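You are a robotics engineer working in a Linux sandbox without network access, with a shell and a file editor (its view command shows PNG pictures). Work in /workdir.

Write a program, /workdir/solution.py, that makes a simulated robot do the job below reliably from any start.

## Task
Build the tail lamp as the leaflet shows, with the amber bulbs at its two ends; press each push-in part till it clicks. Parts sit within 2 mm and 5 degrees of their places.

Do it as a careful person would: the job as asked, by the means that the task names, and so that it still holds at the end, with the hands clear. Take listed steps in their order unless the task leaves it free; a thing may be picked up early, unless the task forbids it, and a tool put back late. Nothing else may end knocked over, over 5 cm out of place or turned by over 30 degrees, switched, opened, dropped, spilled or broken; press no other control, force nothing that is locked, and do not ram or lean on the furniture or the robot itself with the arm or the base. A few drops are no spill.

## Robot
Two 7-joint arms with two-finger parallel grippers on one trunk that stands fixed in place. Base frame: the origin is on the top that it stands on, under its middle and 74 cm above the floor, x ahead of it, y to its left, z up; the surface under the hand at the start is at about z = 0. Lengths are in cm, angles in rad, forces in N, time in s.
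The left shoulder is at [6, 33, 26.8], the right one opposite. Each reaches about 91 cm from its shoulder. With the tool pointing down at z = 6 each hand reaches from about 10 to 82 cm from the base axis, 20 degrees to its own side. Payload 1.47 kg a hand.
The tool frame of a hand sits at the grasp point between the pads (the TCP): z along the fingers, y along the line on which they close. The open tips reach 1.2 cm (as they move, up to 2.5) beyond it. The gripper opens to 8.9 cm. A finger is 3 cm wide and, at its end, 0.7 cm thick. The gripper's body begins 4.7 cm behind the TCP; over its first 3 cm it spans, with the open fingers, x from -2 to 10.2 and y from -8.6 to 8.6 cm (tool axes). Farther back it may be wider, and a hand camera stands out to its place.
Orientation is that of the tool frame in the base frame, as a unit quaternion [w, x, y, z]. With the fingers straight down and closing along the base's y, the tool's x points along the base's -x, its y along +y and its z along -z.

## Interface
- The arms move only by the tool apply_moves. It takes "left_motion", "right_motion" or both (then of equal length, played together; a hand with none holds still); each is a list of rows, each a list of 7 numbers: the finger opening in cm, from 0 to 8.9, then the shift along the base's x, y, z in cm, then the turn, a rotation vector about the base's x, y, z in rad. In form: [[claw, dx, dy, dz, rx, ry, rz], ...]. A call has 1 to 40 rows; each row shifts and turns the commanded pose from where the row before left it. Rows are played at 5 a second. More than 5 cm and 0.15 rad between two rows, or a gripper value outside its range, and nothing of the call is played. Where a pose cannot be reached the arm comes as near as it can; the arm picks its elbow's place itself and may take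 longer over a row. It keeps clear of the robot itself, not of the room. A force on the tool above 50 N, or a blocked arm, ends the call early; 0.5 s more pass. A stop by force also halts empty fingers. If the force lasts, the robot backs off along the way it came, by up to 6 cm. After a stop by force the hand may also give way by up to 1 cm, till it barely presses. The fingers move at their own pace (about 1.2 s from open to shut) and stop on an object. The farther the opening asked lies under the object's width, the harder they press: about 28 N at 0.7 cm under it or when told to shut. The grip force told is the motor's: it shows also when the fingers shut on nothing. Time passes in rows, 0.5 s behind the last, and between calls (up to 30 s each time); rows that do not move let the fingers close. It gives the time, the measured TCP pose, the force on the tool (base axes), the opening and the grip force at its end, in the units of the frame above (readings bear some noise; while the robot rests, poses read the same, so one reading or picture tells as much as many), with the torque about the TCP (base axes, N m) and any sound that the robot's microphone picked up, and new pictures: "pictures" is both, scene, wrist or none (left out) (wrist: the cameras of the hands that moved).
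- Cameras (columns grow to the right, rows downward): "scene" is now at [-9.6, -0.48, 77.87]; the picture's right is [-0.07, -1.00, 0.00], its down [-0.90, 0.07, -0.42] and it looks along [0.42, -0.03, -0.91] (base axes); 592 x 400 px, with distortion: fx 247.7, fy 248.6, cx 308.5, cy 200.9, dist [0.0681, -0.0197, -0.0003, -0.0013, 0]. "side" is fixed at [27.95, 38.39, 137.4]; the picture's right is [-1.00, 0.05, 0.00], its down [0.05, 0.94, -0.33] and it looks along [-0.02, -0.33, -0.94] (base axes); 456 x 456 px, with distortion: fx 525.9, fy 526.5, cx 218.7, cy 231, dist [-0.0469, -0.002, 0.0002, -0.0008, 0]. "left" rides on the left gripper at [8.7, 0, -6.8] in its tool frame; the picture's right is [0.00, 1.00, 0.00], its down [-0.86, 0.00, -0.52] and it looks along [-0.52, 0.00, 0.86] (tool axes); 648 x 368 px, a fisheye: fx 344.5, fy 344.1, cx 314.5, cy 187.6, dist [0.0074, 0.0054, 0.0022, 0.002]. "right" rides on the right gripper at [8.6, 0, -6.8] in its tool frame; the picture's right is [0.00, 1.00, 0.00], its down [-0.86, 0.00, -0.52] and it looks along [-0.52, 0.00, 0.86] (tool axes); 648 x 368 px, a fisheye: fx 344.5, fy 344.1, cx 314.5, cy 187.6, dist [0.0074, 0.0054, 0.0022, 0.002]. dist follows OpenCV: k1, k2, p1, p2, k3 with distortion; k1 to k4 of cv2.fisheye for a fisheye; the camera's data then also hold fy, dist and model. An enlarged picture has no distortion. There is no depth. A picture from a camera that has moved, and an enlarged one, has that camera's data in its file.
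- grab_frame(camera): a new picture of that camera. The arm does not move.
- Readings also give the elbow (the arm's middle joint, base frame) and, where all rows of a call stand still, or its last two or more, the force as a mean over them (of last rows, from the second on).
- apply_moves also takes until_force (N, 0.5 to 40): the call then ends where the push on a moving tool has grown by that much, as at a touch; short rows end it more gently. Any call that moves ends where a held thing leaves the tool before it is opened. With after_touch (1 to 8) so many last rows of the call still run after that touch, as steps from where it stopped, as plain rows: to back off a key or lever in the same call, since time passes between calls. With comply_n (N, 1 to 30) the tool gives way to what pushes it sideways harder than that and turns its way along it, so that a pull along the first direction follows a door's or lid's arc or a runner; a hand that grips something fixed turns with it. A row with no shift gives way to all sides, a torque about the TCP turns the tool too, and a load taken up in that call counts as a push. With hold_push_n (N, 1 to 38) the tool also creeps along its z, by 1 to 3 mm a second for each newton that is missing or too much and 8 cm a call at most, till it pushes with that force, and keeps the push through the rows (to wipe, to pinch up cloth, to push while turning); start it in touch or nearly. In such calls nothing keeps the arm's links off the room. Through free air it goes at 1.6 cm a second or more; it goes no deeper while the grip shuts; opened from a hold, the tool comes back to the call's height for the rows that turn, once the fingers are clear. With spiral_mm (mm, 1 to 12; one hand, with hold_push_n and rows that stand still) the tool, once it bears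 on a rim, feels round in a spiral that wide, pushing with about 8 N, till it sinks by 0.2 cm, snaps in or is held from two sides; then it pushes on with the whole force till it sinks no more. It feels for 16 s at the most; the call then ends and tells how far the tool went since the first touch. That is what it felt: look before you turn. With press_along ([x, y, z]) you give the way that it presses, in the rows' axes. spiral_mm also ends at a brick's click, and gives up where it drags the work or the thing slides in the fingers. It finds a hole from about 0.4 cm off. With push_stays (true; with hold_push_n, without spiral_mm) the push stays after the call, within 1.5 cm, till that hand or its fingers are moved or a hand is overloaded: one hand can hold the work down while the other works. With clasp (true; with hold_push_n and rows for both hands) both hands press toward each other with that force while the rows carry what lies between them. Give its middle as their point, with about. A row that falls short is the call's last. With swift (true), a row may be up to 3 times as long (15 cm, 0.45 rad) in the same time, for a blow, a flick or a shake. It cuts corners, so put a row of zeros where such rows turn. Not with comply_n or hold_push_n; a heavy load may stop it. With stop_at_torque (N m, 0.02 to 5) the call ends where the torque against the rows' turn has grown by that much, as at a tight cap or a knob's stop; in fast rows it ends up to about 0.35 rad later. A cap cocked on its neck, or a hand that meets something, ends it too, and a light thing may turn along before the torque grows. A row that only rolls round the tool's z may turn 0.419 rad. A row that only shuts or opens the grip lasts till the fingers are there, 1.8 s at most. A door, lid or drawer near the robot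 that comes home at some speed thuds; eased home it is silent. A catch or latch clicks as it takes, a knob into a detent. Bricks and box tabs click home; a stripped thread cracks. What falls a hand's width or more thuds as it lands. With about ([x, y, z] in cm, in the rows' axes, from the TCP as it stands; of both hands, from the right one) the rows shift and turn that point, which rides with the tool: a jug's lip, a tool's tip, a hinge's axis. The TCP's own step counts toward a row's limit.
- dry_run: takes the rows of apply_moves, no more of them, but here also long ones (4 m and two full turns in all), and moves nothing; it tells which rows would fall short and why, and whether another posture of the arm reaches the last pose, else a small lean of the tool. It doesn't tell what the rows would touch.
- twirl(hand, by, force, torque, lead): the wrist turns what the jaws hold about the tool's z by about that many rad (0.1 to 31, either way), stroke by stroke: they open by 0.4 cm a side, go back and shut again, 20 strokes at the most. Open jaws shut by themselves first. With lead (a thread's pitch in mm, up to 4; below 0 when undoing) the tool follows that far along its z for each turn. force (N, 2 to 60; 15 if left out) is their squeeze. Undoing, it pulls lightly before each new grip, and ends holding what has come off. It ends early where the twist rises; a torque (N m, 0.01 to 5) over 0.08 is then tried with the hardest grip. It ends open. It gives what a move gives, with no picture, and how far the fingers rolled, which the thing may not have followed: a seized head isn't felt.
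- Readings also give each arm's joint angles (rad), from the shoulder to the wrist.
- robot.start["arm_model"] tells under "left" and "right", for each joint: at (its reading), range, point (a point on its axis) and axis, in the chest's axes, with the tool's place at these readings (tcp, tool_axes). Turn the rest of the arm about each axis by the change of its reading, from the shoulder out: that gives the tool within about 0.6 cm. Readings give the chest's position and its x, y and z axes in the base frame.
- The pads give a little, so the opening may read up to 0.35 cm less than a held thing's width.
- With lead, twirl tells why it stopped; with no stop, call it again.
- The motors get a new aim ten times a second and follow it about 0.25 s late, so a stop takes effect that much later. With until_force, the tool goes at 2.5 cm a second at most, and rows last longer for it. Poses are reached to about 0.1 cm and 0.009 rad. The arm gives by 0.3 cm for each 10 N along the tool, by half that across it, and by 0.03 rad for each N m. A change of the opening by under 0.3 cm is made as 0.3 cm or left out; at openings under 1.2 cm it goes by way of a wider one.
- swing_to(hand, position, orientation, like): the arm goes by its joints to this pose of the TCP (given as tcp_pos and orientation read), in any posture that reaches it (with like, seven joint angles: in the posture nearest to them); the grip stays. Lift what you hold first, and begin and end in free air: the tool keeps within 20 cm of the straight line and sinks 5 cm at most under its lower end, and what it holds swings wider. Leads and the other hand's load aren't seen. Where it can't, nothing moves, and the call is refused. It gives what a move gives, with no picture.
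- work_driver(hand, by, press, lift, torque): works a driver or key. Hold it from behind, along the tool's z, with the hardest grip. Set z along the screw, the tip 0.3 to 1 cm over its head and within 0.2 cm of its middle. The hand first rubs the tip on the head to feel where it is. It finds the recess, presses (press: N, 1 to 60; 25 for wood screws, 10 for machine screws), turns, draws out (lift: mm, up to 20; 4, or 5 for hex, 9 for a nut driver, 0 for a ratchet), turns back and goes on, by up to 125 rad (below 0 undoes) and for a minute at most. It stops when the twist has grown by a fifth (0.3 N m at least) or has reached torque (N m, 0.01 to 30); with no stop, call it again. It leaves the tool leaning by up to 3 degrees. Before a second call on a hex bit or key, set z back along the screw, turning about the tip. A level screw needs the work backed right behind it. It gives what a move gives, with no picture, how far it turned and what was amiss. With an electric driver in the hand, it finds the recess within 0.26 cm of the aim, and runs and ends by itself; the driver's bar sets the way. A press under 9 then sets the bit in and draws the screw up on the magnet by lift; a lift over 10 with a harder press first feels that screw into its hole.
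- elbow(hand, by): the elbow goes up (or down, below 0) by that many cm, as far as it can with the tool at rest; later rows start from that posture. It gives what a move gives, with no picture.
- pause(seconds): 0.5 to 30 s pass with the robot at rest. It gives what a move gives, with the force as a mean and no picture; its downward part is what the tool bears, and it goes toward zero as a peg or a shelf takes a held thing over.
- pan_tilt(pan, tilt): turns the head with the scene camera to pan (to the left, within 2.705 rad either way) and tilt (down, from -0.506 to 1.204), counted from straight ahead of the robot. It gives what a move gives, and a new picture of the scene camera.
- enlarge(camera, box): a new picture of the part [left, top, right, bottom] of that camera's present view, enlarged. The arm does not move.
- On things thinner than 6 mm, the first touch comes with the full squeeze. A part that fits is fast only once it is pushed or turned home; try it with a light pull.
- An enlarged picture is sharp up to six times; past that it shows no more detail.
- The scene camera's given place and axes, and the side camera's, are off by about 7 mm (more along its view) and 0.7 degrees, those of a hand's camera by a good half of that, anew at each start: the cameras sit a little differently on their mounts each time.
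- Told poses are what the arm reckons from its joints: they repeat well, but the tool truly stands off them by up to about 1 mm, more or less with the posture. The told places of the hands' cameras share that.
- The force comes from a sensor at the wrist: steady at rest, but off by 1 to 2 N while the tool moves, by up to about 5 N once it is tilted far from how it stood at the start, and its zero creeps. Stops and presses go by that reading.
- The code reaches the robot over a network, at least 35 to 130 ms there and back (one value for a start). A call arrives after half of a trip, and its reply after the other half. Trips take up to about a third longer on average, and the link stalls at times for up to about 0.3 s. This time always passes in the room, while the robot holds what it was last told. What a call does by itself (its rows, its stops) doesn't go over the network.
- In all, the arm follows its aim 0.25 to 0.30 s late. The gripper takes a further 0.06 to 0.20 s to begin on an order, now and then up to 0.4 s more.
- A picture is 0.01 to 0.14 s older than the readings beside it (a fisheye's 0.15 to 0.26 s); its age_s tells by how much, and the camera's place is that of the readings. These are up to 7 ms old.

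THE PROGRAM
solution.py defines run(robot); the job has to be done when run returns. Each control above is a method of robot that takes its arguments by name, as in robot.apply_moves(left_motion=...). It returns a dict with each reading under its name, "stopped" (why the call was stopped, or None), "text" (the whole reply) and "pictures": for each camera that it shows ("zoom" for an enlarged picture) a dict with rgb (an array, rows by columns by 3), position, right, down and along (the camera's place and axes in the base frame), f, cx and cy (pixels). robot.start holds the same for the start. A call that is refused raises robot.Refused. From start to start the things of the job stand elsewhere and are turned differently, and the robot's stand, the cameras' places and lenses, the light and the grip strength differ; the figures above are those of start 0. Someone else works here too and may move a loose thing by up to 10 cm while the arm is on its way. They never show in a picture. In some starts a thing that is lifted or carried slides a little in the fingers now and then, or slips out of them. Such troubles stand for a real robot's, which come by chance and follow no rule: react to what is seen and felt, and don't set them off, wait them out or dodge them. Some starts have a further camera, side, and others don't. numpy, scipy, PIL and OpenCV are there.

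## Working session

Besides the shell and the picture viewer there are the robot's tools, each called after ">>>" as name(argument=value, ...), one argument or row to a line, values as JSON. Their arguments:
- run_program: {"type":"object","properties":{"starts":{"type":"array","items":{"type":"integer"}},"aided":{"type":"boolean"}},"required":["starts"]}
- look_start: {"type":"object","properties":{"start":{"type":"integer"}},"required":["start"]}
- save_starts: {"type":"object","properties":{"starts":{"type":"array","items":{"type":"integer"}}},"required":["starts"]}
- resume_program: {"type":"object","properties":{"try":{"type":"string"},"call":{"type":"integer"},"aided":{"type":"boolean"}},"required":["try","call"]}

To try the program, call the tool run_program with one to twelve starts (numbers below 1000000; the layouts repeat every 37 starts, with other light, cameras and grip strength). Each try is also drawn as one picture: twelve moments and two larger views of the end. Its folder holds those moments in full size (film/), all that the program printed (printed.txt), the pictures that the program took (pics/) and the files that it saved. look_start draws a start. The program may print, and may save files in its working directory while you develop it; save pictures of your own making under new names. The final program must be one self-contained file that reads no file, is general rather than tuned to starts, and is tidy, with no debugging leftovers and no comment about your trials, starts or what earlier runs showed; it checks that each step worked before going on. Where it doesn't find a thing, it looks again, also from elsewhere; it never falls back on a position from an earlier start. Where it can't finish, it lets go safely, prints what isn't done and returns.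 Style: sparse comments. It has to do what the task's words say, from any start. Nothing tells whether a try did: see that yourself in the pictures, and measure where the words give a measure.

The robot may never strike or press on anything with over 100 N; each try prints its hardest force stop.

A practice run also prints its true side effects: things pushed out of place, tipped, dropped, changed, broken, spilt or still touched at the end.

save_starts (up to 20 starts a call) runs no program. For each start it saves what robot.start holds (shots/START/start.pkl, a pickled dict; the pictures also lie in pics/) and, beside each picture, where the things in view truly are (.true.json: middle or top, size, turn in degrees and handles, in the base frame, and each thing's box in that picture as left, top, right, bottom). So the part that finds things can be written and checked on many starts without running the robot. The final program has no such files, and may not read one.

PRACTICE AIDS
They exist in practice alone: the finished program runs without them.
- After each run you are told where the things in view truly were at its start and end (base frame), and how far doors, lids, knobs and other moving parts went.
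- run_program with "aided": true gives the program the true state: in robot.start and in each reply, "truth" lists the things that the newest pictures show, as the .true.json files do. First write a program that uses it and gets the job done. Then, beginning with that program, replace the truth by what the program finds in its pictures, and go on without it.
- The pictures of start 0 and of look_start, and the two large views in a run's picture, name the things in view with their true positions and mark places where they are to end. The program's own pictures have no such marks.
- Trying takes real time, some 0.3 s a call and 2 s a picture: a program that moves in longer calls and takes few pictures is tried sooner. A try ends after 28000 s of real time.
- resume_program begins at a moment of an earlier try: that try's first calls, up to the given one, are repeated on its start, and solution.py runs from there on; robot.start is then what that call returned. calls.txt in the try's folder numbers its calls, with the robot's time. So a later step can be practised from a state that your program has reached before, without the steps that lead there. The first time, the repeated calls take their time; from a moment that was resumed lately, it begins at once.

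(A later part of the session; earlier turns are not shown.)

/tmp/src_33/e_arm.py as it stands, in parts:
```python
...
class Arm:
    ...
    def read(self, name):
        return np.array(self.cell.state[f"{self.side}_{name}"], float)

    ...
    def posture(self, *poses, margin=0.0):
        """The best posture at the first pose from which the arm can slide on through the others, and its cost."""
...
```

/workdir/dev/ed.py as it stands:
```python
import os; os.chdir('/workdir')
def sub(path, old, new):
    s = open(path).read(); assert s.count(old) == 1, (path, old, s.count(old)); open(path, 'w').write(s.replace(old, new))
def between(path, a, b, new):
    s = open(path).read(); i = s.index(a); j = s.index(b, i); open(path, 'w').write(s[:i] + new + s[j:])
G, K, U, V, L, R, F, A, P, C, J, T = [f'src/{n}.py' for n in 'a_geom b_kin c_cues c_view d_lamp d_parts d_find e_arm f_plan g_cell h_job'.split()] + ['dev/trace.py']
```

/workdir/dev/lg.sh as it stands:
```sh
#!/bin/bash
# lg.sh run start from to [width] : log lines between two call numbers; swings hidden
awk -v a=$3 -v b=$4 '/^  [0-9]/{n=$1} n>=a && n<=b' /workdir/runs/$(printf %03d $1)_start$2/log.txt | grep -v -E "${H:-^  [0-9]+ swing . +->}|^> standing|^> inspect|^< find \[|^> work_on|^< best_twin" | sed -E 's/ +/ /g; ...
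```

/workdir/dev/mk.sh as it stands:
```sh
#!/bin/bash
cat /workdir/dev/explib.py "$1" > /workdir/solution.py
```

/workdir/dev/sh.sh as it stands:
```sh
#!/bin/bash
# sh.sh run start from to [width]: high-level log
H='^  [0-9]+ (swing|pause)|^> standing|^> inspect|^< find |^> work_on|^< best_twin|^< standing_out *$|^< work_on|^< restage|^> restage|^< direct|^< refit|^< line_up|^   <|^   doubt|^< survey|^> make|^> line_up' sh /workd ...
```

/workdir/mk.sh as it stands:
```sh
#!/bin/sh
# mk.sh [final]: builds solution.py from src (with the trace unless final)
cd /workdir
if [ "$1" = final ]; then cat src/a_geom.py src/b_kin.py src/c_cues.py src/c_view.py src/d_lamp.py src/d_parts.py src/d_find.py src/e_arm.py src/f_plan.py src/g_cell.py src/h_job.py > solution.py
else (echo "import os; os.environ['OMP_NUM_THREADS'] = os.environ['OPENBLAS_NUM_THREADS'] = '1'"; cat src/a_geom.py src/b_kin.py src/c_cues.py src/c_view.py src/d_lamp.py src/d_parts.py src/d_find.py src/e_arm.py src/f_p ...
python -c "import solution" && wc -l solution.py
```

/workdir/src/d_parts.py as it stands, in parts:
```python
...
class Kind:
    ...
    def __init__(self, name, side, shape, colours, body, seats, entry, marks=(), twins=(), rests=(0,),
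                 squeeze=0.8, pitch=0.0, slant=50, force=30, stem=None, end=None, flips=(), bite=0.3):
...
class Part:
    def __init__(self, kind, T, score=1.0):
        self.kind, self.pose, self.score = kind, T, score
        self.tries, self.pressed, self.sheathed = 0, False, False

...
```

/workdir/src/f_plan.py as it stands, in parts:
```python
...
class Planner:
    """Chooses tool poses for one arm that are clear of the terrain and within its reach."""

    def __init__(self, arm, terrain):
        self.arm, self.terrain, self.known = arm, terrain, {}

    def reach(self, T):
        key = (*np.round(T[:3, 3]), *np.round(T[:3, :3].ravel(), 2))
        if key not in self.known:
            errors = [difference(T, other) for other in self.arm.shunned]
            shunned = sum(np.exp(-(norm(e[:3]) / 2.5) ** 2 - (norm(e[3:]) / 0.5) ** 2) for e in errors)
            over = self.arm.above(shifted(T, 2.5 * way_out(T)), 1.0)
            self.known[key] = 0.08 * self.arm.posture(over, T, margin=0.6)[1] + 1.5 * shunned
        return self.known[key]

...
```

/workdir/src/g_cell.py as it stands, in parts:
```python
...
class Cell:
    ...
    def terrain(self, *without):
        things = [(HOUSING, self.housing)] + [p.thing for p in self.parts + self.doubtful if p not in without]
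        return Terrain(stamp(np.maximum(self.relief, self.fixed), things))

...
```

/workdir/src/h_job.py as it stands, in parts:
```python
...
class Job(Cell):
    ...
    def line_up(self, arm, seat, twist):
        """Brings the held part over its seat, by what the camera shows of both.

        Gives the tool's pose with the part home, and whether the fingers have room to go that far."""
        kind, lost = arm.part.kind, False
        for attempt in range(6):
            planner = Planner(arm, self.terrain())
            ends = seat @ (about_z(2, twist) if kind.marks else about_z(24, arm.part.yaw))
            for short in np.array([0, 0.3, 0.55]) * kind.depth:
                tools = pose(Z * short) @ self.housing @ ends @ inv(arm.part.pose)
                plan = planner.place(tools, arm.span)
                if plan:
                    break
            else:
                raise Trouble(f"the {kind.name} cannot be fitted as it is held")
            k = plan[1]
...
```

```bash
cd /workdir && cat > /tmp/e6.py <<'EOF'
exec(open('/workdir/dev/ed.py').read())
sub(P, """    def __init__(self, arm, terrain):
        self.arm, self.terrain, self.known = arm, terrain, {}
""", """    def __init__(self, arm, terrain, margin=0.6):
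        self.arm, self.terrain, self.margin, self.known = arm, terrain, margin, {}
""")
sub(P, "self.arm.posture(over, T, margin=0.6)[1]", "self.arm.posture(over, T, margin=self.margin)[1]")
sub(J, """            planner = Planner(arm, self.terrain())
            ends = seat""", """            planner = Planner(arm, self.terrain(), 0.25)
            ends = seat""")
EOF
python /tmp/e6.py; ./mk.sh dev dev/go_on.py; cat dev/go_on.py
```

```text
2213 solution.py
_persist = Job.persist
def _go_on(self, step, tries):
    if tries < 12: return _persist(self, step, tries)
    if not _persist(self, step, 9): print('GAVE UP')
    return True
Job.persist = _go_on
```

>>> run_program(
  starts=[163,164,127,123,185,186,190,192,195,197,200,203],
)

```text
start 163: the program ran to its end; ended at 1353 s after 727 calls; force stops 0; side effects: none; picture: runs/035_start163/film.png
truly, at the start (base frame, cm): tail lamp housing middle [31.2, 7.6, 1.9], turned -1.0 degrees; reflector cup middle [42.9, 28.0, 1.8], turned 81.0 degrees; reflector cup middle [47.6, 38.0, 1.5], turned -73.0 degrees; reflector cup middle [32.5, 48.2, 1.4], turned 38.0 degrees; reflector cup middle [35.8, 36.2, 1.8], turned -90.0 degrees; steel collar middle [41.9, 48.0, 1.1], turned -41.0 degrees; steel collar middle [34.5, 23.9, 0.6], turned -159.0 degrees; amber bulb middle [28.8, 33.7, 3.0], turned -90.0 degrees; clear bulb middle [25.7, 47.9, 1.9], turned 34.0 degrees; clear bulb middle [28.8, 38.7, 3.0], turned -90.0 degrees; amber bulb middle [28.8, 28.7, 3.0], turned -90.0 degrees; small plate bulb middle [31.5, 25.3, 2.1], turned 167.0 degrees; red lens middle [46.6, -15.3, 3.0], turned -88.0 degrees; indicator lens middle [34.5, -17.7, 3.2], turned -85.0 degrees; indicator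 lens middle [38.0, -31.8, 3.2], turned 111.0 degrees; small plate lens middle [20.9, -17.2, 2.5], turned -172.0 degrees
truly, at the end (base frame, cm): tail lamp housing middle [31.2, 7.6, 1.9], turned -1.0 degrees; reflector cup middle [28.5, 7.7, 3.7], turned -167.0 degrees; reflector cup middle [40.5, 7.3, 3.7], turned 107.0 degrees; reflector cup middle [21.9, 7.9, 3.7], turned -113.0 degrees; reflector cup middle [34.0, 7.5, 3.7], turned 99.0 degrees; steel collar middle [16.9, 8.0, 2.7], turned -120.0 degrees; steel collar middle [45.5, 7.3, 2.7], turned -148.0 degrees; amber bulb middle [40.5, 7.4, 4.8], turned 179.0 degrees; clear bulb middle [28.5, 7.7, 4.8], turned -3.0 degrees; clear bulb middle [34.0, 7.6, 4.8], turned 178.0 degrees; amber bulb middle [21.9, 7.9, 4.8], turned -1.0 degrees; small plate bulb middle [31.1, 2.3, 4.1], turned 178.0 degrees; red lens middle [31.2, 7.6, 5.1], turned 179.0 degrees; indicator lens middle [21.9, 7.9, 5.1], turned 179.0 degrees; indicator lens middle [40.5, 7.4, 5.1], turned -1.0 degrees; small plate lens middle [31.1, 2.3, 4.4], turned -2.0 degrees
678 calls 133 pics 1733s cpu 106s 205MB | 678:The tail lamp is built.

start 164: the program ran to its end; ended at 1686 s after 864 calls; force stops 0; side effects: none; picture: runs/035_start164/film.png
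truly, at the start (base frame, cm): tail lamp housing middle [24.6, 3.6, 1.9], turned 146.0 degrees; reflector cup middle [46.9, 46.5, 1.5], turned 45.0 degrees; reflector cup middle [44.0, 27.8, 1.8], turned 107.0 degrees; reflector cup middle [35.8, 43.2, 1.8], turned -90.0 degrees; reflector cup middle [35.8, 36.2, 1.8], turned -90.0 degrees; steel collar middle [20.5, 27.6, 2.0], turned -123.0 degrees; steel collar middle [26.0, 26.4, 2.0], turned -162.0 degrees; amber bulb middle [25.9, 37.3, 1.9], turned -136.0 degrees; clear bulb middle [28.8, 43.7, 3.0], turned -90.0 degrees; clear bulb middle [28.8, 38.7, 3.0], turned -90.0 degrees; amber bulb middle [32.4, 27.3, 2.8], turned -151.0 degrees; small plate bulb middle [35.8, 28.7, 2.3], turned -90.0 degrees; red lens middle [42.7, -22.4, 3.2], turned -93.0 degrees; indicator lens middle [18.0, -19.9, 2.9], turned -172.0 degrees; indicator lens middle [33.6, -28.0, 3.2], turned -93.0 degrees; small plate lens middle [38.8, -35.9, 2.5], turned 68.0 degrees
truly, at the end (base frame, cm): tail lamp housing middle [24.6, 3.6, 1.9], turned 146.0 degrees; reflector cup middle [16.8, 8.8, 3.7], turned 131.0 degrees; reflector cup middle [32.3, -1.6, 3.7], turned 73.0 degrees; reflector cup middle [26.8, 2.0, 3.7], turned -29.0 degrees; reflector cup middle [22.2, 5.1, 3.7], turned -14.0 degrees; steel collar middle [12.7, 11.5, 2.7], turned -159.0 degrees; steel collar middle [36.5, -4.4, 2.7], turned 149.0 degrees; amber bulb middle [16.9, 8.8, 4.8], turned 147.0 degrees; clear bulb middle [22.3, 5.1, 4.8], turned 145.0 degrees; clear bulb middle [26.9, 2.0, 4.8], turned 145.0 degrees; amber bulb middle [32.3, -1.6, 4.8], turned -34.0 degrees; small plate bulb middle [27.5, 8.0, 4.1], turned -34.0 degrees; red lens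 middle [24.6, 3.6, 5.1], turned 146.0 degrees; indicator lens middle [16.9, 8.8, 5.1], turned 146.0 degrees; indicator lens middle [32.3, -1.6, 5.1], turned -34.0 degrees; small plate lens middle [27.5, 8.0, 4.4], turned 147.0 degrees
807 calls 149 pics 2119s cpu 137s 218MB | 807:The tail lamp is built.

start 127: the program ran to its end; ended at 1664 s after 856 calls; force stops 0; side effects: none; picture: runs/035_start127/film.png
truly, at the start (base frame, cm): tail lamp housing middle [24.6, 3.6, 1.9], turned 146.0 degrees; reflector cup middle [46.9, 46.5, 1.5], turned 45.0 degrees; reflector cup middle [44.0, 27.8, 1.8], turned 107.0 degrees; reflector cup middle [35.8, 43.2, 1.8], turned -90.0 degrees; reflector cup middle [35.8, 36.2, 1.8], turned -90.0 degrees; steel collar middle [20.5, 27.6, 2.0], turned -123.0 degrees; steel collar middle [26.0, 26.4, 2.0], turned -162.0 degrees; amber bulb middle [25.9, 37.3, 1.9], turned -136.0 degrees; clear bulb middle [28.8, 43.7, 3.0], turned -90.0 degrees; clear bulb middle [28.8, 38.7, 3.0], turned -90.0 degrees; amber bulb middle [32.4, 27.3, 2.8], turned -151.0 degrees; small plate bulb middle [35.8, 28.7, 2.3], turned -90.0 degrees; red lens middle [42.7, -22.4, 3.2], turned -93.0 degrees; indicator lens middle [18.0, -19.9, 2.9], turned -172.0 degrees; indicator lens middle [33.6, -28.0, 3.2], turned -93.0 degrees; small plate lens middle [38.8, -35.9, 2.5], turned 68.0 degrees
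truly, at the end (base frame, cm): tail lamp housing middle [24.6, 3.6, 1.9], turned 146.0 degrees; reflector cup middle [16.9, 8.7, 3.7], turned 102.0 degrees; reflector cup middle [32.3, -1.6, 3.7], turned 172.0 degrees; reflector cup middle [26.9, 2.0, 3.7], turned 174.0 degrees; reflector cup middle [22.3, 5.2, 3.7], turned 3.0 degrees; steel collar middle [36.5, -4.4, 2.7], turned 34.0 degrees; steel collar middle [12.7, 11.5, 2.7], turned 167.0 degrees; amber bulb middle [16.9, 8.8, 4.8], turned -35.0 degrees; clear bulb middle [22.3, 5.1, 4.8], turned -34.0 degrees; clear bulb middle [26.9, 2.0, 4.8], turned -34.0 degrees; amber bulb middle [32.3, -1.6, 4.8], turned 147.0 degrees; small plate bulb middle [27.5, 8.0, 4.1], turned 149.0 degrees; red lens middle [24.6, 3.6, 5.1], turned -34.0 degrees; indicator lens middle [16.9, 8.8, 5.1], turned 146.0 degrees; indicator lens middle [32.3, -1.6, 5.1], turned -34.0 degrees; small plate lens middle [27.5, 8.0, 4.4], turned -34.0 degrees
798 calls 145 pics 2114s cpu 141s 208MB | 798:The tail lamp is built.

start 123: the program ran to its end; ended at 1469 s after 761 calls; force stops 0; side effects: none; picture: runs/035_start123/film.png
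truly, at the start (base frame, cm): tail lamp housing middle [32.6, 0.2, 1.9], turned -83.0 degrees; reflector cup middle [47.8, 38.2, 1.8], turned -90.0 degrees; reflector cup middle [47.8, 31.2, 1.8], turned -90.0 degrees; reflector cup middle [39.4, 41.7, 1.8], turned 86.0 degrees; reflector cup middle [47.5, 24.0, 1.8], turned 127.0 degrees; steel collar middle [37.3, 32.8, 2.0], turned 172.0 degrees; steel collar middle [37.0, 27.2, 2.0], turned 12.0 degrees; amber bulb middle [33.8, 28.7, 3.0], turned -90.0 degrees; clear bulb middle [31.8, 43.0, 1.9], turned 107.0 degrees; clear bulb middle [30.9, 34.5, 2.8], turned -103.0 degrees; amber bulb middle [25.3, 23.9, 2.8], turned 148.0 degrees; small plate bulb middle [40.8, 23.7, 2.3], turned -90.0 degrees; red lens middle [52.2, -31.3, 3.2], turned 67.0 degrees; indicator lens middle [40.2, -24.2, 3.2], turned -89.0 degrees; indicator lens middle [40.2, -39.2, 3.2], turned -139.0 degrees; small plate lens middle [51.6, -42.6, 2.2], turned 90.0 degrees
truly, at the end (base frame, cm): tail lamp housing middle [32.6, 0.2, 1.9], turned -83.0 degrees; reflector cup middle [33.7, -9.0, 3.7], turned 82.0 degrees; reflector cup middle [32.9, -2.5, 3.7], turned 46.0 degrees; reflector cup middle [31.4, 9.5, 3.7], turned -128.0 degrees; reflector cup middle [32.3, 2.9, 3.7], turned -19.0 degrees; steel collar middle [30.8, 14.4, 2.7], turned -5.0 degrees; steel collar middle [34.3, -14.0, 2.7], turned -30.0 degrees; amber bulb middle [31.4, 9.4, 4.8], turned 97.0 degrees; clear bulb middle [32.2, 2.9, 4.8], turned -83.0 degrees; clear bulb middle [32.9, -2.5, 4.8], turned -82.0 degrees; amber bulb middle [33.7, -9.0, 4.8], turned -83.0 degrees; small plate bulb middle [27.3, -0.4, 4.1], turned 96.0 degrees; red lens middle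 [32.6, 0.2, 5.1], turned 97.0 degrees; indicator lens middle [33.7, -9.0, 5.1], turned -83.0 degrees; indicator lens middle [31.4, 9.4, 5.1], turned 97.0 degrees; small plate lens middle [27.3, -0.4, 4.4], turned -83.0 degrees
709 calls 138 pics 1865s cpu 114s 229MB | 709:The tail lamp is built.

start 185: the program ran to its end; ended at 1479 s after 792 calls; force stops 0; side effects: none; picture: runs/035_start185/film.png
truly, at the start (base frame, cm): tail lamp housing middle [25.2, -4.4, 1.9], turned 155.0 degrees; reflector cup middle [38.7, 29.3, 1.8], turned -94.0 degrees; reflector cup middle [42.8, 26.2, 1.8], turned -90.0 degrees; reflector cup middle [35.8, 33.2, 1.8], turned -90.0 degrees; reflector cup middle [41.6, 18.0, 1.8], turned 106.0 degrees; steel collar middle [22.8, 23.7, 2.2], turned -90.0 degrees; steel collar middle [25.0, 20.2, 1.5], turned 111.0 degrees; amber bulb middle [28.8, 23.7, 3.0], turned -90.0 degrees; clear bulb middle [30.8, 33.2, 2.8], turned 51.0 degrees; clear bulb middle [28.8, 28.7, 3.0], turned -90.0 degrees; amber bulb middle [31.4, 15.3, 2.8], turned 148.0 degrees; small plate bulb middle [35.8, 18.7, 2.3], turned -90.0 degrees; red lens middle [43.6, -25.7, 3.2], turned 89.0 degrees; indicator lens middle [33.9, -28.3, 3.2], turned -83.0 degrees; indicator lens middle [35.0, -37.0, 3.2], turned -83.0 degrees; small plate lens middle [41.7, -38.6, 2.5], turned 65.0 degrees
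truly, at the end (base frame, cm): tail lamp housing middle [25.2, -4.4, 1.9], turned 155.0 degrees; reflector cup middle [27.7, -5.6, 3.7], turned 19.0 degrees; reflector cup middle [22.8, -3.3, 3.7], turned -86.0 degrees; reflector cup middle [16.8, -0.4, 3.7], turned 78.0 degrees; reflector cup middle [33.7, -8.4, 3.7], turned -173.0 degrees; steel collar middle [12.3, 1.7, 2.7], turned -50.0 degrees; steel collar middle [38.2, -10.5, 2.7], turned -101.0 degrees; amber bulb middle [33.6, -8.4, 4.8], turned -25.0 degrees; clear bulb middle [27.7, -5.6, 4.8], turned 155.0 degrees; clear bulb middle [22.7, -3.2, 4.8], turned 154.0 degrees; amber bulb middle [16.8, -0.4, 4.8], turned 156.0 degrees; small plate bulb middle [27.5, 0.4, 4.1], turned 153.0 degrees; red lens middle [25.2, -4.4, 5.1], turned 155.0 degrees; indicator lens middle [33.6, -8.4, 5.1], turned 155.0 degrees; indicator lens middle [16.8, -0.4, 5.1], turned 155.0 degrees; small plate lens middle [27.5, 0.4, 4.4], turned -25.0 degrees
739 calls 145 pics 1922s cpu 110s 223MB | 435:fingers missed round reflector. 639:steel collar cannot be fitted as it is held. 697:relay cannot be fitted as it is held. 739:The tail lamp is built.

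start 186: the program ran to its end; ended at 1844 s after 940 calls; force stops 0; side effects: none; picture: runs/035_start186/film.png
truly, at the start (base frame, cm): tail lamp housing middle [25.4, -5.7, 1.9], turned 33.0 degrees; reflector cup middle [44.5, 38.0, 1.5], turned 81.0 degrees; reflector cup middle [46.2, 22.5, 1.8], turned -54.0 degrees; reflector cup middle [34.3, 38.0, 1.5], turned -27.0 degrees; reflector cup middle [32.6, 20.4, 1.8], turned -5.0 degrees; steel collar middle [47.9, 15.7, 0.6], turned -101.0 degrees; steel collar middle [32.8, 15.4, 2.0], turned -15.0 degrees; amber bulb middle [26.2, 22.7, 2.8], turned -72.0 degrees; clear bulb middle [28.8, 33.7, 3.0], turned -90.0 degrees; clear bulb middle [32.0, 29.8, 2.8], turned -171.0 degrees; amber bulb middle [25.1, 12.9, 1.0], turned 171.0 degrees; small plate bulb middle [39.8, 15.7, 2.1], turned 75.0 degrees; red lens middle [44.8, -32.5, 3.2], turned -93.0 degrees; indicator lens middle [36.1, -27.8, 3.2], turned -116.0 degrees; indicator lens middle [47.8, -48.0, 2.8], turned -34.0 degrees; small plate lens middle [39.4, -45.7, 2.5], turned -129.0 degrees
truly, at the end (base frame, cm): tail lamp housing middle [25.4, -5.7, 1.9], turned 33.0 degrees; reflector cup middle [27.7, -4.1, 3.7], turned -126.0 degrees; reflector cup middle [23.0, -7.2, 3.7], turned 127.0 degrees; reflector cup middle [33.2, -0.7, 3.7], turned 94.0 degrees; reflector cup middle [17.6, -10.8, 3.7], turned -128.0 degrees; steel collar middle [37.5, 2.1, 2.7], turned 97.0 degrees; steel collar middle [13.3, -13.4, 2.7], turned -69.0 degrees; amber bulb middle [17.6, -10.7, 4.8], turned -146.0 degrees; clear bulb middle [23.1, -7.2, 4.8], turned -147.0 degrees; clear bulb middle [27.7, -4.2, 4.8], turned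 33.0 degrees; amber bulb middle [33.2, -0.6, 4.8], turned -146.0 degrees; small plate bulb middle [28.3, -10.1, 4.1], turned 30.0 degrees; red lens middle [25.4, -5.7, 5.1], turned -147.0 degrees; indicator lens middle [17.6, -10.7, 5.1], turned -147.0 degrees; indicator lens middle [33.2, -0.6, 5.1], turned 33.0 degrees; small plate lens middle [28.3, -10.1, 4.4], turned -147.0 degrees
878 calls 160 pics 2357s cpu 145s 205MB | 550:grommet cannot be fitted as it is held. 803:arm falls short. 878:The tail lamp is built.

start 190: the program ran to its end; ended at 1476 s after 782 calls; force stops 0; side effects: none; picture: runs/035_start190/film.png
truly, at the start (base frame, cm): tail lamp housing middle [32.0, 5.7, 1.9], turned 27.0 degrees; reflector cup middle [49.0, 42.7, 1.8], turned -89.0 degrees; reflector cup middle [52.0, 34.8, 1.8], turned 62.0 degrees; reflector cup middle [42.1, 42.6, 1.8], turned -89.0 degrees; reflector cup middle [42.2, 35.6, 1.8], turned -89.0 degrees; steel collar middle [44.6, 29.0, 2.0], turned 171.0 degrees; steel collar middle [33.0, 25.0, 2.0], turned -12.0 degrees; amber bulb middle [35.3, 32.9, 3.0], turned -89.0 degrees; clear bulb middle [34.7, 45.9, 2.8], turned -41.0 degrees; clear bulb middle [35.2, 37.9, 3.0], turned -89.0 degrees; amber bulb middle [22.3, 30.7, 1.0], turned 96.0 degrees; small plate bulb middle [37.4, 29.4, 2.1], turned 28.0 degrees; red lens middle [49.9, -23.7, 3.2], turned -90.0 degrees; indicator lens middle [25.4, -37.6, 2.8], turned 149.0 degrees; indicator lens middle [41.2, -29.8, 3.2], turned -90.0 degrees; small plate lens middle [41.2, -36.6, 2.5], turned 46.0 degrees
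truly, at the end (base frame, cm): tail lamp housing middle [32.0, 5.7, 1.9], turned 27.0 degrees; reflector cup middle [40.3, 9.9, 3.7], turned -139.0 degrees; reflector cup middle [23.7, 1.5, 3.7], turned -62.0 degrees; reflector cup middle [34.4, 6.9, 3.7], turned -48.0 degrees; reflector cup middle [29.6, 4.4, 3.7], turned -121.0 degrees; steel collar middle [44.7, 12.3, 2.7], turned 150.0 degrees; steel collar middle [19.3, -0.8, 2.7], turned 149.0 degrees; amber bulb middle [23.7, 1.5, 4.8], turned -154.0 degrees; clear bulb middle [34.5, 7.0, 4.8], turned 28.0 degrees; clear bulb middle [29.6, 4.5, 4.8], turned -153.0 degrees; amber bulb middle [40.3, 10.0, 4.8], turned 28.0 degrees; small plate bulb middle [34.4, 1.0, 4.1], turned -152.0 degrees; red lens middle [32.0, 5.7, 5.1], turned -153.0 degrees; indicator lens middle [23.7, 1.5, 5.1], turned -153.0 degrees; indicator lens middle [40.3, 10.0, 5.1], turned -153.0 degrees; small plate lens middle [34.4, 1.0, 4.4], turned 27.0 degrees
729 calls 139 pics 1907s cpu 120s 205MB | 729:The tail lamp is built.

start 192: the program ran to its end; ended at 2000 s after 940 calls; force stops 0; side effects: none; picture: runs/035_start192/film.png
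truly, at the start (base frame, cm): tail lamp housing middle [25.9, 1.3, 1.9], turned 161.0 degrees; reflector cup middle [47.7, 32.1, 1.5], turned 106.0 degrees; reflector cup middle [44.5, 24.0, 1.8], turned -127.0 degrees; reflector cup middle [33.6, 40.3, 1.8], turned 53.0 degrees; reflector cup middle [35.8, 31.2, 1.8], turned -90.0 degrees; steel collar middle [17.9, 27.8, 1.1], turned -33.0 degrees; steel collar middle [19.7, 19.0, 0.6], turned 11.0 degrees; amber bulb middle [28.8, 28.7, 3.0], turned -90.0 degrees; clear bulb middle [26.3, 41.1, 2.8], turned -105.0 degrees; clear bulb middle [28.8, 33.7, 3.0], turned -90.0 degrees; amber bulb middle [33.1, 23.0, 2.8], turned 66.0 degrees; small plate bulb middle [38.3, 21.6, 2.1], turned -36.0 degrees; red lens middle [41.4, -24.0, 3.2], turned -81.0 degrees; indicator lens middle [27.4, -21.2, 3.2], turned 48.0 degrees; indicator lens middle [33.2, -35.6, 3.2], turned -65.0 degrees; small plate lens middle [40.4, -41.9, 1.3], turned -17.0 degrees
truly, at the end (base frame, cm): tail lamp housing middle [25.9, 1.3, 1.9], turned 161.0 degrees; reflector cup middle [28.5, 0.4, 3.7], turned -32.0 degrees; reflector cup middle [34.7, -1.7, 3.7], turned -78.0 degrees; reflector cup middle [23.4, 2.2, 3.7], turned 101.0 degrees; reflector cup middle [17.2, 4.2, 3.7], turned -107.0 degrees; steel collar middle [39.5, -3.2, 2.7], turned -7.0 degrees; steel collar middle [12.4, 5.9, 2.7], turned 173.0 degrees; amber bulb middle [34.7, -1.7, 4.8], turned -18.0 degrees; clear bulb middle [23.3, 2.2, 4.8], turned -19.0 degrees; clear bulb middle [28.5, 0.4, 4.8], turned -18.0 degrees; amber bulb middle [17.1, 4.3, 4.8], turned -19.0 degrees; small plate bulb middle [27.6, 6.3, 4.1], turned -19.0 degrees; red lens middle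 [25.9, 1.3, 5.1], turned -19.0 degrees; indicator lens middle [34.7, -1.7, 5.1], turned 162.0 degrees; indicator lens middle [17.1, 4.3, 5.1], turned 161.0 degrees; small plate lens middle [24.9, -13.2, 1.3], turned -90.0 degrees
878 calls 165 pics 2667s cpu 524s 233MB | 473:fingers missed small lens. 561:GAVE UP 878:The tail lamp is built.

start 195: the program ran to its end; ended at 1831 s after 937 calls; force stops 0; side effects: none; picture: runs/035_start195/film.png
truly, at the start (base frame, cm): tail lamp housing middle [29.5, -4.9, 1.9], turned -177.0 degrees; reflector cup middle [44.2, 36.4, 1.8], turned -19.0 degrees; reflector cup middle [47.6, 21.9, 1.5], turned -76.0 degrees; reflector cup middle [35.8, 33.2, 1.8], turned -90.0 degrees; reflector cup middle [37.3, 14.3, 1.5], turned -107.0 degrees; steel collar middle [38.6, 21.4, 2.0], turned -135.0 degrees; steel collar middle [22.7, 20.3, 2.0], turned -78.0 degrees; amber bulb middle [28.8, 23.7, 3.0], turned -90.0 degrees; clear bulb middle [28.8, 33.7, 3.0], turned -90.0 degrees; clear bulb middle [26.3, 28.1, 2.8], turned 1.0 degrees; amber bulb middle [24.9, 9.7, 1.0], turned 60.0 degrees; small plate bulb middle [30.7, 13.7, 0.6], turned -6.0 degrees; red lens middle [46.1, -27.4, 3.0], turned -90.0 degrees; indicator lens middle [34.7, -26.6, 3.2], turned 89.0 degrees; indicator lens middle [34.7, -38.6, 3.2], turned -86.0 degrees; small plate lens middle [16.3, -33.3, 1.3], turned 109.0 degrees
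truly, at the end (base frame, cm): tail lamp housing middle [29.5, -4.9, 1.9], turned -177.0 degrees; reflector cup middle [38.8, -4.4, 3.7], turned 66.0 degrees; reflector cup middle [32.3, -4.7, 3.7], turned -14.0 degrees; reflector cup middle [20.2, -5.4, 3.7], turned 130.0 degrees; reflector cup middle [26.8, -5.0, 3.7], turned -12.0 degrees; steel collar middle [15.2, -5.7, 2.7], turned -27.0 degrees; steel collar middle [43.8, -4.1, 2.7], turned -166.0 degrees; amber bulb middle [38.8, -4.3, 4.8], turned 3.0 degrees; clear bulb middle [32.3, -4.7, 4.8], turned 4.0 degrees; clear bulb middle [26.8, -5.0, 4.8], turned 4.0 degrees; amber bulb middle [20.2, -5.4, 4.8], turned -177.0 degrees; small plate bulb middle [29.2, 0.4, 4.1], turned 2.0 degrees; red lens middle [29.5, -4.9, 5.1], turned 3.0 degrees; indicator lens middle [38.8, -4.3, 5.1], turned -177.0 degrees; indicator lens middle [20.2, -5.4, 5.1], turned 3.0 degrees; small plate lens middle [29.2, 0.4, 4.4], turned -177.0 degrees
874 calls 165 pics 2305s cpu 184s 252MB | 439:fingers missed indicator lens. 874:The tail lamp is built.

start 197: the program ran to its end; ended at 1485 s after 754 calls; force stops 0; side effects: none; picture: runs/035_start197/film.png
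truly, at the start (base frame, cm): tail lamp housing middle [32.6, 0.2, 1.9], turned -83.0 degrees; reflector cup middle [47.8, 38.2, 1.8], turned -90.0 degrees; reflector cup middle [47.8, 31.2, 1.8], turned -90.0 degrees; reflector cup middle [39.4, 41.7, 1.8], turned 86.0 degrees; reflector cup middle [47.5, 24.0, 1.8], turned 127.0 degrees; steel collar middle [37.3, 32.8, 2.0], turned 172.0 degrees; steel collar middle [37.0, 27.2, 2.0], turned 12.0 degrees; amber bulb middle [33.8, 28.7, 3.0], turned -90.0 degrees; clear bulb middle [31.8, 43.0, 1.9], turned 107.0 degrees; clear bulb middle [30.9, 34.5, 2.8], turned -103.0 degrees; amber bulb middle [25.3, 23.9, 2.8], turned 148.0 degrees; small plate bulb middle [40.8, 23.7, 2.3], turned -90.0 degrees; red lens middle [52.2, -31.3, 3.2], turned 67.0 degrees; indicator lens middle [40.2, -24.2, 3.2], turned -89.0 degrees; indicator lens middle [40.2, -39.2, 3.2], turned -139.0 degrees; small plate lens middle [51.6, -42.6, 2.2], turned 90.0 degrees
truly, at the end (base frame, cm): tail lamp housing middle [32.6, 0.2, 1.9], turned -83.0 degrees; reflector cup middle [33.7, -9.1, 3.7], turned 3.0 degrees; reflector cup middle [32.9, -2.5, 3.7], turned -33.0 degrees; reflector cup middle [32.3, 2.9, 3.7], turned 163.0 degrees; reflector cup middle [31.4, 9.4, 3.7], turned -39.0 degrees; steel collar middle [30.9, 14.4, 2.7], turned -40.0 degrees; steel collar middle [34.3, -14.0, 2.7], turned 163.0 degrees; amber bulb middle [31.4, 9.4, 4.8], turned -83.0 degrees; clear bulb middle [32.2, 2.9, 4.8], turned -83.0 degrees; clear bulb middle [32.9, -2.5, 4.8], turned -84.0 degrees; amber bulb middle [33.7, -9.0, 4.8], turned -83.0 degrees; small plate bulb middle [27.3, -0.4, 4.1], turned 97.0 degrees; red lens middle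 [32.6, 0.2, 5.1], turned -83.0 degrees; indicator lens middle [33.7, -9.0, 5.1], turned 97.0 degrees; indicator lens middle [31.4, 9.4, 5.1], turned 97.0 degrees; small plate lens middle [27.3, -0.4, 4.4], turned -83.0 degrees
702 calls 133 pics 2021s cpu 113s 204MB | 702:The tail lamp is built.

start 200: the program ran to its end; ended at 1620 s after 828 calls; force stops 0; side effects: none; picture: runs/035_start200/film.png
truly, at the start (base frame, cm): tail lamp housing middle [31.2, 7.6, 1.9], turned -1.0 degrees; reflector cup middle [42.9, 28.0, 1.8], turned 81.0 degrees; reflector cup middle [47.6, 38.0, 1.5], turned -73.0 degrees; reflector cup middle [32.5, 48.2, 1.4], turned 38.0 degrees; reflector cup middle [35.8, 36.2, 1.8], turned -90.0 degrees; steel collar middle [41.9, 48.0, 1.1], turned -41.0 degrees; steel collar middle [34.5, 23.9, 0.6], turned -159.0 degrees; amber bulb middle [28.8, 33.7, 3.0], turned -90.0 degrees; clear bulb middle [25.7, 47.9, 1.9], turned 34.0 degrees; clear bulb middle [28.8, 38.7, 3.0], turned -90.0 degrees; amber bulb middle [28.8, 28.7, 3.0], turned -90.0 degrees; small plate bulb middle [31.5, 25.3, 2.1], turned 167.0 degrees; red lens middle [46.6, -15.3, 3.0], turned -88.0 degrees; indicator lens middle [34.5, -17.7, 3.2], turned -85.0 degrees; indicator lens middle [38.0, -31.8, 3.2], turned 111.0 degrees; small plate lens middle [20.9, -17.2, 2.5], turned -172.0 degrees
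truly, at the end (base frame, cm): tail lamp housing middle [31.2, 7.6, 1.9], turned -1.0 degrees; reflector cup middle [21.9, 7.9, 3.7], turned 141.0 degrees; reflector cup middle [33.9, 7.5, 3.7], turned 114.0 degrees; reflector cup middle [28.5, 7.7, 3.7], turned 69.0 degrees; reflector cup middle [40.5, 7.4, 3.7], turned -37.0 degrees; steel collar middle [16.9, 8.0, 2.7], turned 176.0 degrees; steel collar middle [45.5, 7.2, 2.7], turned 165.0 degrees; amber bulb middle [21.9, 7.9, 4.8], turned 178.0 degrees; clear bulb middle [28.5, 7.7, 4.8], turned -1.0 degrees; clear bulb middle [34.0, 7.6, 4.8], turned 180.0 degrees; amber bulb middle [40.5, 7.4, 4.8], turned -1.0 degrees; small plate bulb middle [31.1, 2.3, 4.1], turned 179.0 degrees; red lens middle [31.2, 7.6, 5.1], turned 179.0 degrees; indicator lens middle [21.9, 7.9, 5.1], turned 178.0 degrees; indicator lens middle [40.5, 7.4, 5.1], turned -1.0 degrees; small plate lens middle [31.1, 2.3, 4.4], turned -1.0 degrees
773 calls 155 pics 2149s cpu 136s 214MB | 632:steel collar slipped out. 773:The tail lamp is built.

start 203: the program ran to its end; ended at 1594 s after 802 calls; force stops 0; side effects: none; picture: runs/035_start203/film.png
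truly, at the start (base frame, cm): tail lamp housing middle [35.5, 2.2, 1.9], turned -88.0 degrees; reflector cup middle [47.8, 38.2, 1.8], turned -90.0 degrees; reflector cup middle [49.7, 25.7, 1.8], turned 114.0 degrees; reflector cup middle [40.8, 38.2, 1.8], turned -90.0 degrees; reflector cup middle [40.8, 31.2, 1.8], turned -90.0 degrees; steel collar middle [35.4, 31.3, 2.0], turned 165.0 degrees; steel collar middle [47.4, 33.2, 2.0], turned -169.0 degrees; amber bulb middle [24.5, 26.8, 2.8], turned 15.0 degrees; clear bulb middle [35.2, 41.6, 2.8], turned 158.0 degrees; clear bulb middle [35.7, 37.3, 2.8], turned 23.0 degrees; amber bulb middle [31.7, 21.8, 2.8], turned -114.0 degrees; small plate bulb middle [38.9, 25.0, 2.1], turned 89.0 degrees; red lens middle [52.6, -34.5, 3.1], turned -140.0 degrees; indicator lens middle [38.1, -23.6, 3.2], turned 19.0 degrees; indicator lens middle [39.1, -32.2, 3.2], turned -97.0 degrees; small plate lens middle [22.1, -24.1, 1.3], turned -67.0 degrees
truly, at the end (base frame, cm): tail lamp housing middle [35.5, 2.2, 1.9], turned -88.0 degrees; reflector cup middle [35.6, -0.6, 3.7], turned 79.0 degrees; reflector cup middle [35.2, 11.5, 3.7], turned 93.0 degrees; reflector cup middle [35.9, -7.1, 3.7], turned -53.0 degrees; reflector cup middle [35.4, 4.9, 3.7], turned 154.0 degrees; steel collar middle [36.1, -12.2, 2.7], turned 172.0 degrees; steel collar middle [35.0, 16.5, 2.7], turned -176.0 degrees; amber bulb middle [35.9, -7.1, 4.8], turned -88.0 degrees; clear bulb middle [35.7, -0.6, 4.8], turned -88.0 degrees; clear bulb middle [35.4, 4.9, 4.8], turned -88.0 degrees; amber bulb middle [35.2, 11.5, 4.8], turned -89.0 degrees; small plate bulb middle [30.2, 1.9, 4.1], turned -88.0 degrees; red lens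 middle [35.5, 2.2, 5.1], turned 92.0 degrees; indicator lens middle [35.2, 11.5, 5.1], turned -88.0 degrees; indicator lens middle [35.9, -7.1, 5.1], turned 92.0 degrees; small plate lens middle [30.2, 1.9, 4.4], turned 92.0 degrees
747 calls 143 pics 2101s cpu 143s 230MB | 747:The tail lamp is built.
```

```bash
cd /workdir; ls; wc -l src/*; sh dev/sh.sh 35 192 440 565 | cut -c1-200 | head -150
```

```text
dev
mk.sh
pics
runs
shots
solution.py
src
start0
truthsum.py
   171 src/a_geom.py
   104 src/b_kin.py
    55 src/c_cues.py
   155 src/c_view.py
   191 src/d_find.py
   167 src/d_lamp.py
   129 src/d_parts.py
   258 src/e_arm.py
   327 src/f_plan.py
   215 src/g_cell.py
   349 src/h_job.py
  2121 total
insp V96 <small lens [41.94 -46.09 1.31] t90 y91>
> pick right <small lens [41.94 -46.09 1.31] t90 y91> {[0 -1.48 1.5 ] t90 y90} 4.20
 450 r [0 -0.01 -8.39]  -> [42.03 -46.08 2.77] t0 w4.87 g0 
> set_down right {[42.1 -46.05 3.58] t180 y180}
 454 r [0 0 -8.43]  -> [42.09 -46.07 2.87] t0 w4.19 g22 
insp V99 <small lens [42.03 -46.11 1.33] t90 y90>
> pick right <small lens [42.03 -46.11 1.33] t90 y90> {[0 -1.48 1.5 ] t90 y90} 4.20
 471 r [0 -0.02 -8.38]  -> [42.12 -46.09 2.67] t0 w4.87 g0 
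## Trying again: the fingers missed the small lens.
> survey [42.03 -46.11 1 ] 30
insp V106 <small lens [50.35 -49.7 1.31] t90 y91 s0.66>
insp V109 <small lens [50.34 -49.69 1.3 ] t90 y91 s0.66>
> shove right <small lens [50.34 -49.69 1.3 ] t90 y91 s0.66>
 510 r [0 0 -6.62]  -> [50.98 -49.68 4.99] t0 w0.00 g22 STOP touch 
 511 r [-1.08 0.62 0 ] hold_push_n=4 -> [50.01 -49.09 4.99] t0 w0.00 g22 
< shove = True
insp V112 <small lens [49.57 -49.23 1.32] t89 y91 s0.66>
insp V115 <small lens [49.55 -49.24 1.3 ] t90 y91 s0.66>
> shove right <small lens [49.55 -49.24 1.3 ] t90 y91 s0.66>
 536 r [0 0 -8.42]  -> [53.43 -47.05 2.69] t0 w0.00 g22 
 537 r [-1.17 -0.67 0 ] until_force=5 -> [52.26 -47.69 2.67] t0 w0.00 g20 
< shove = True
insp V118 <small lens [49.14 -49.25 1.3 ] t90 y96 s0.66>
> pick right <small lens [49.14 -49.25 1.3 ] t90 y96 s0.66> {[0 -1.73 0.87] t70 y-90} 4.20
 554 r [0 -0.02 -8.53]  -> [49.79 -49.2 3.09] t20 w4.87 g0 
> set_down right {[25.63 -13.35 3.83] t160 y180}
 559 r [0 0 -8.52]  -> [25.57 -13.38 3.26] t20 w4.19 g21 
## GAVE UP
```

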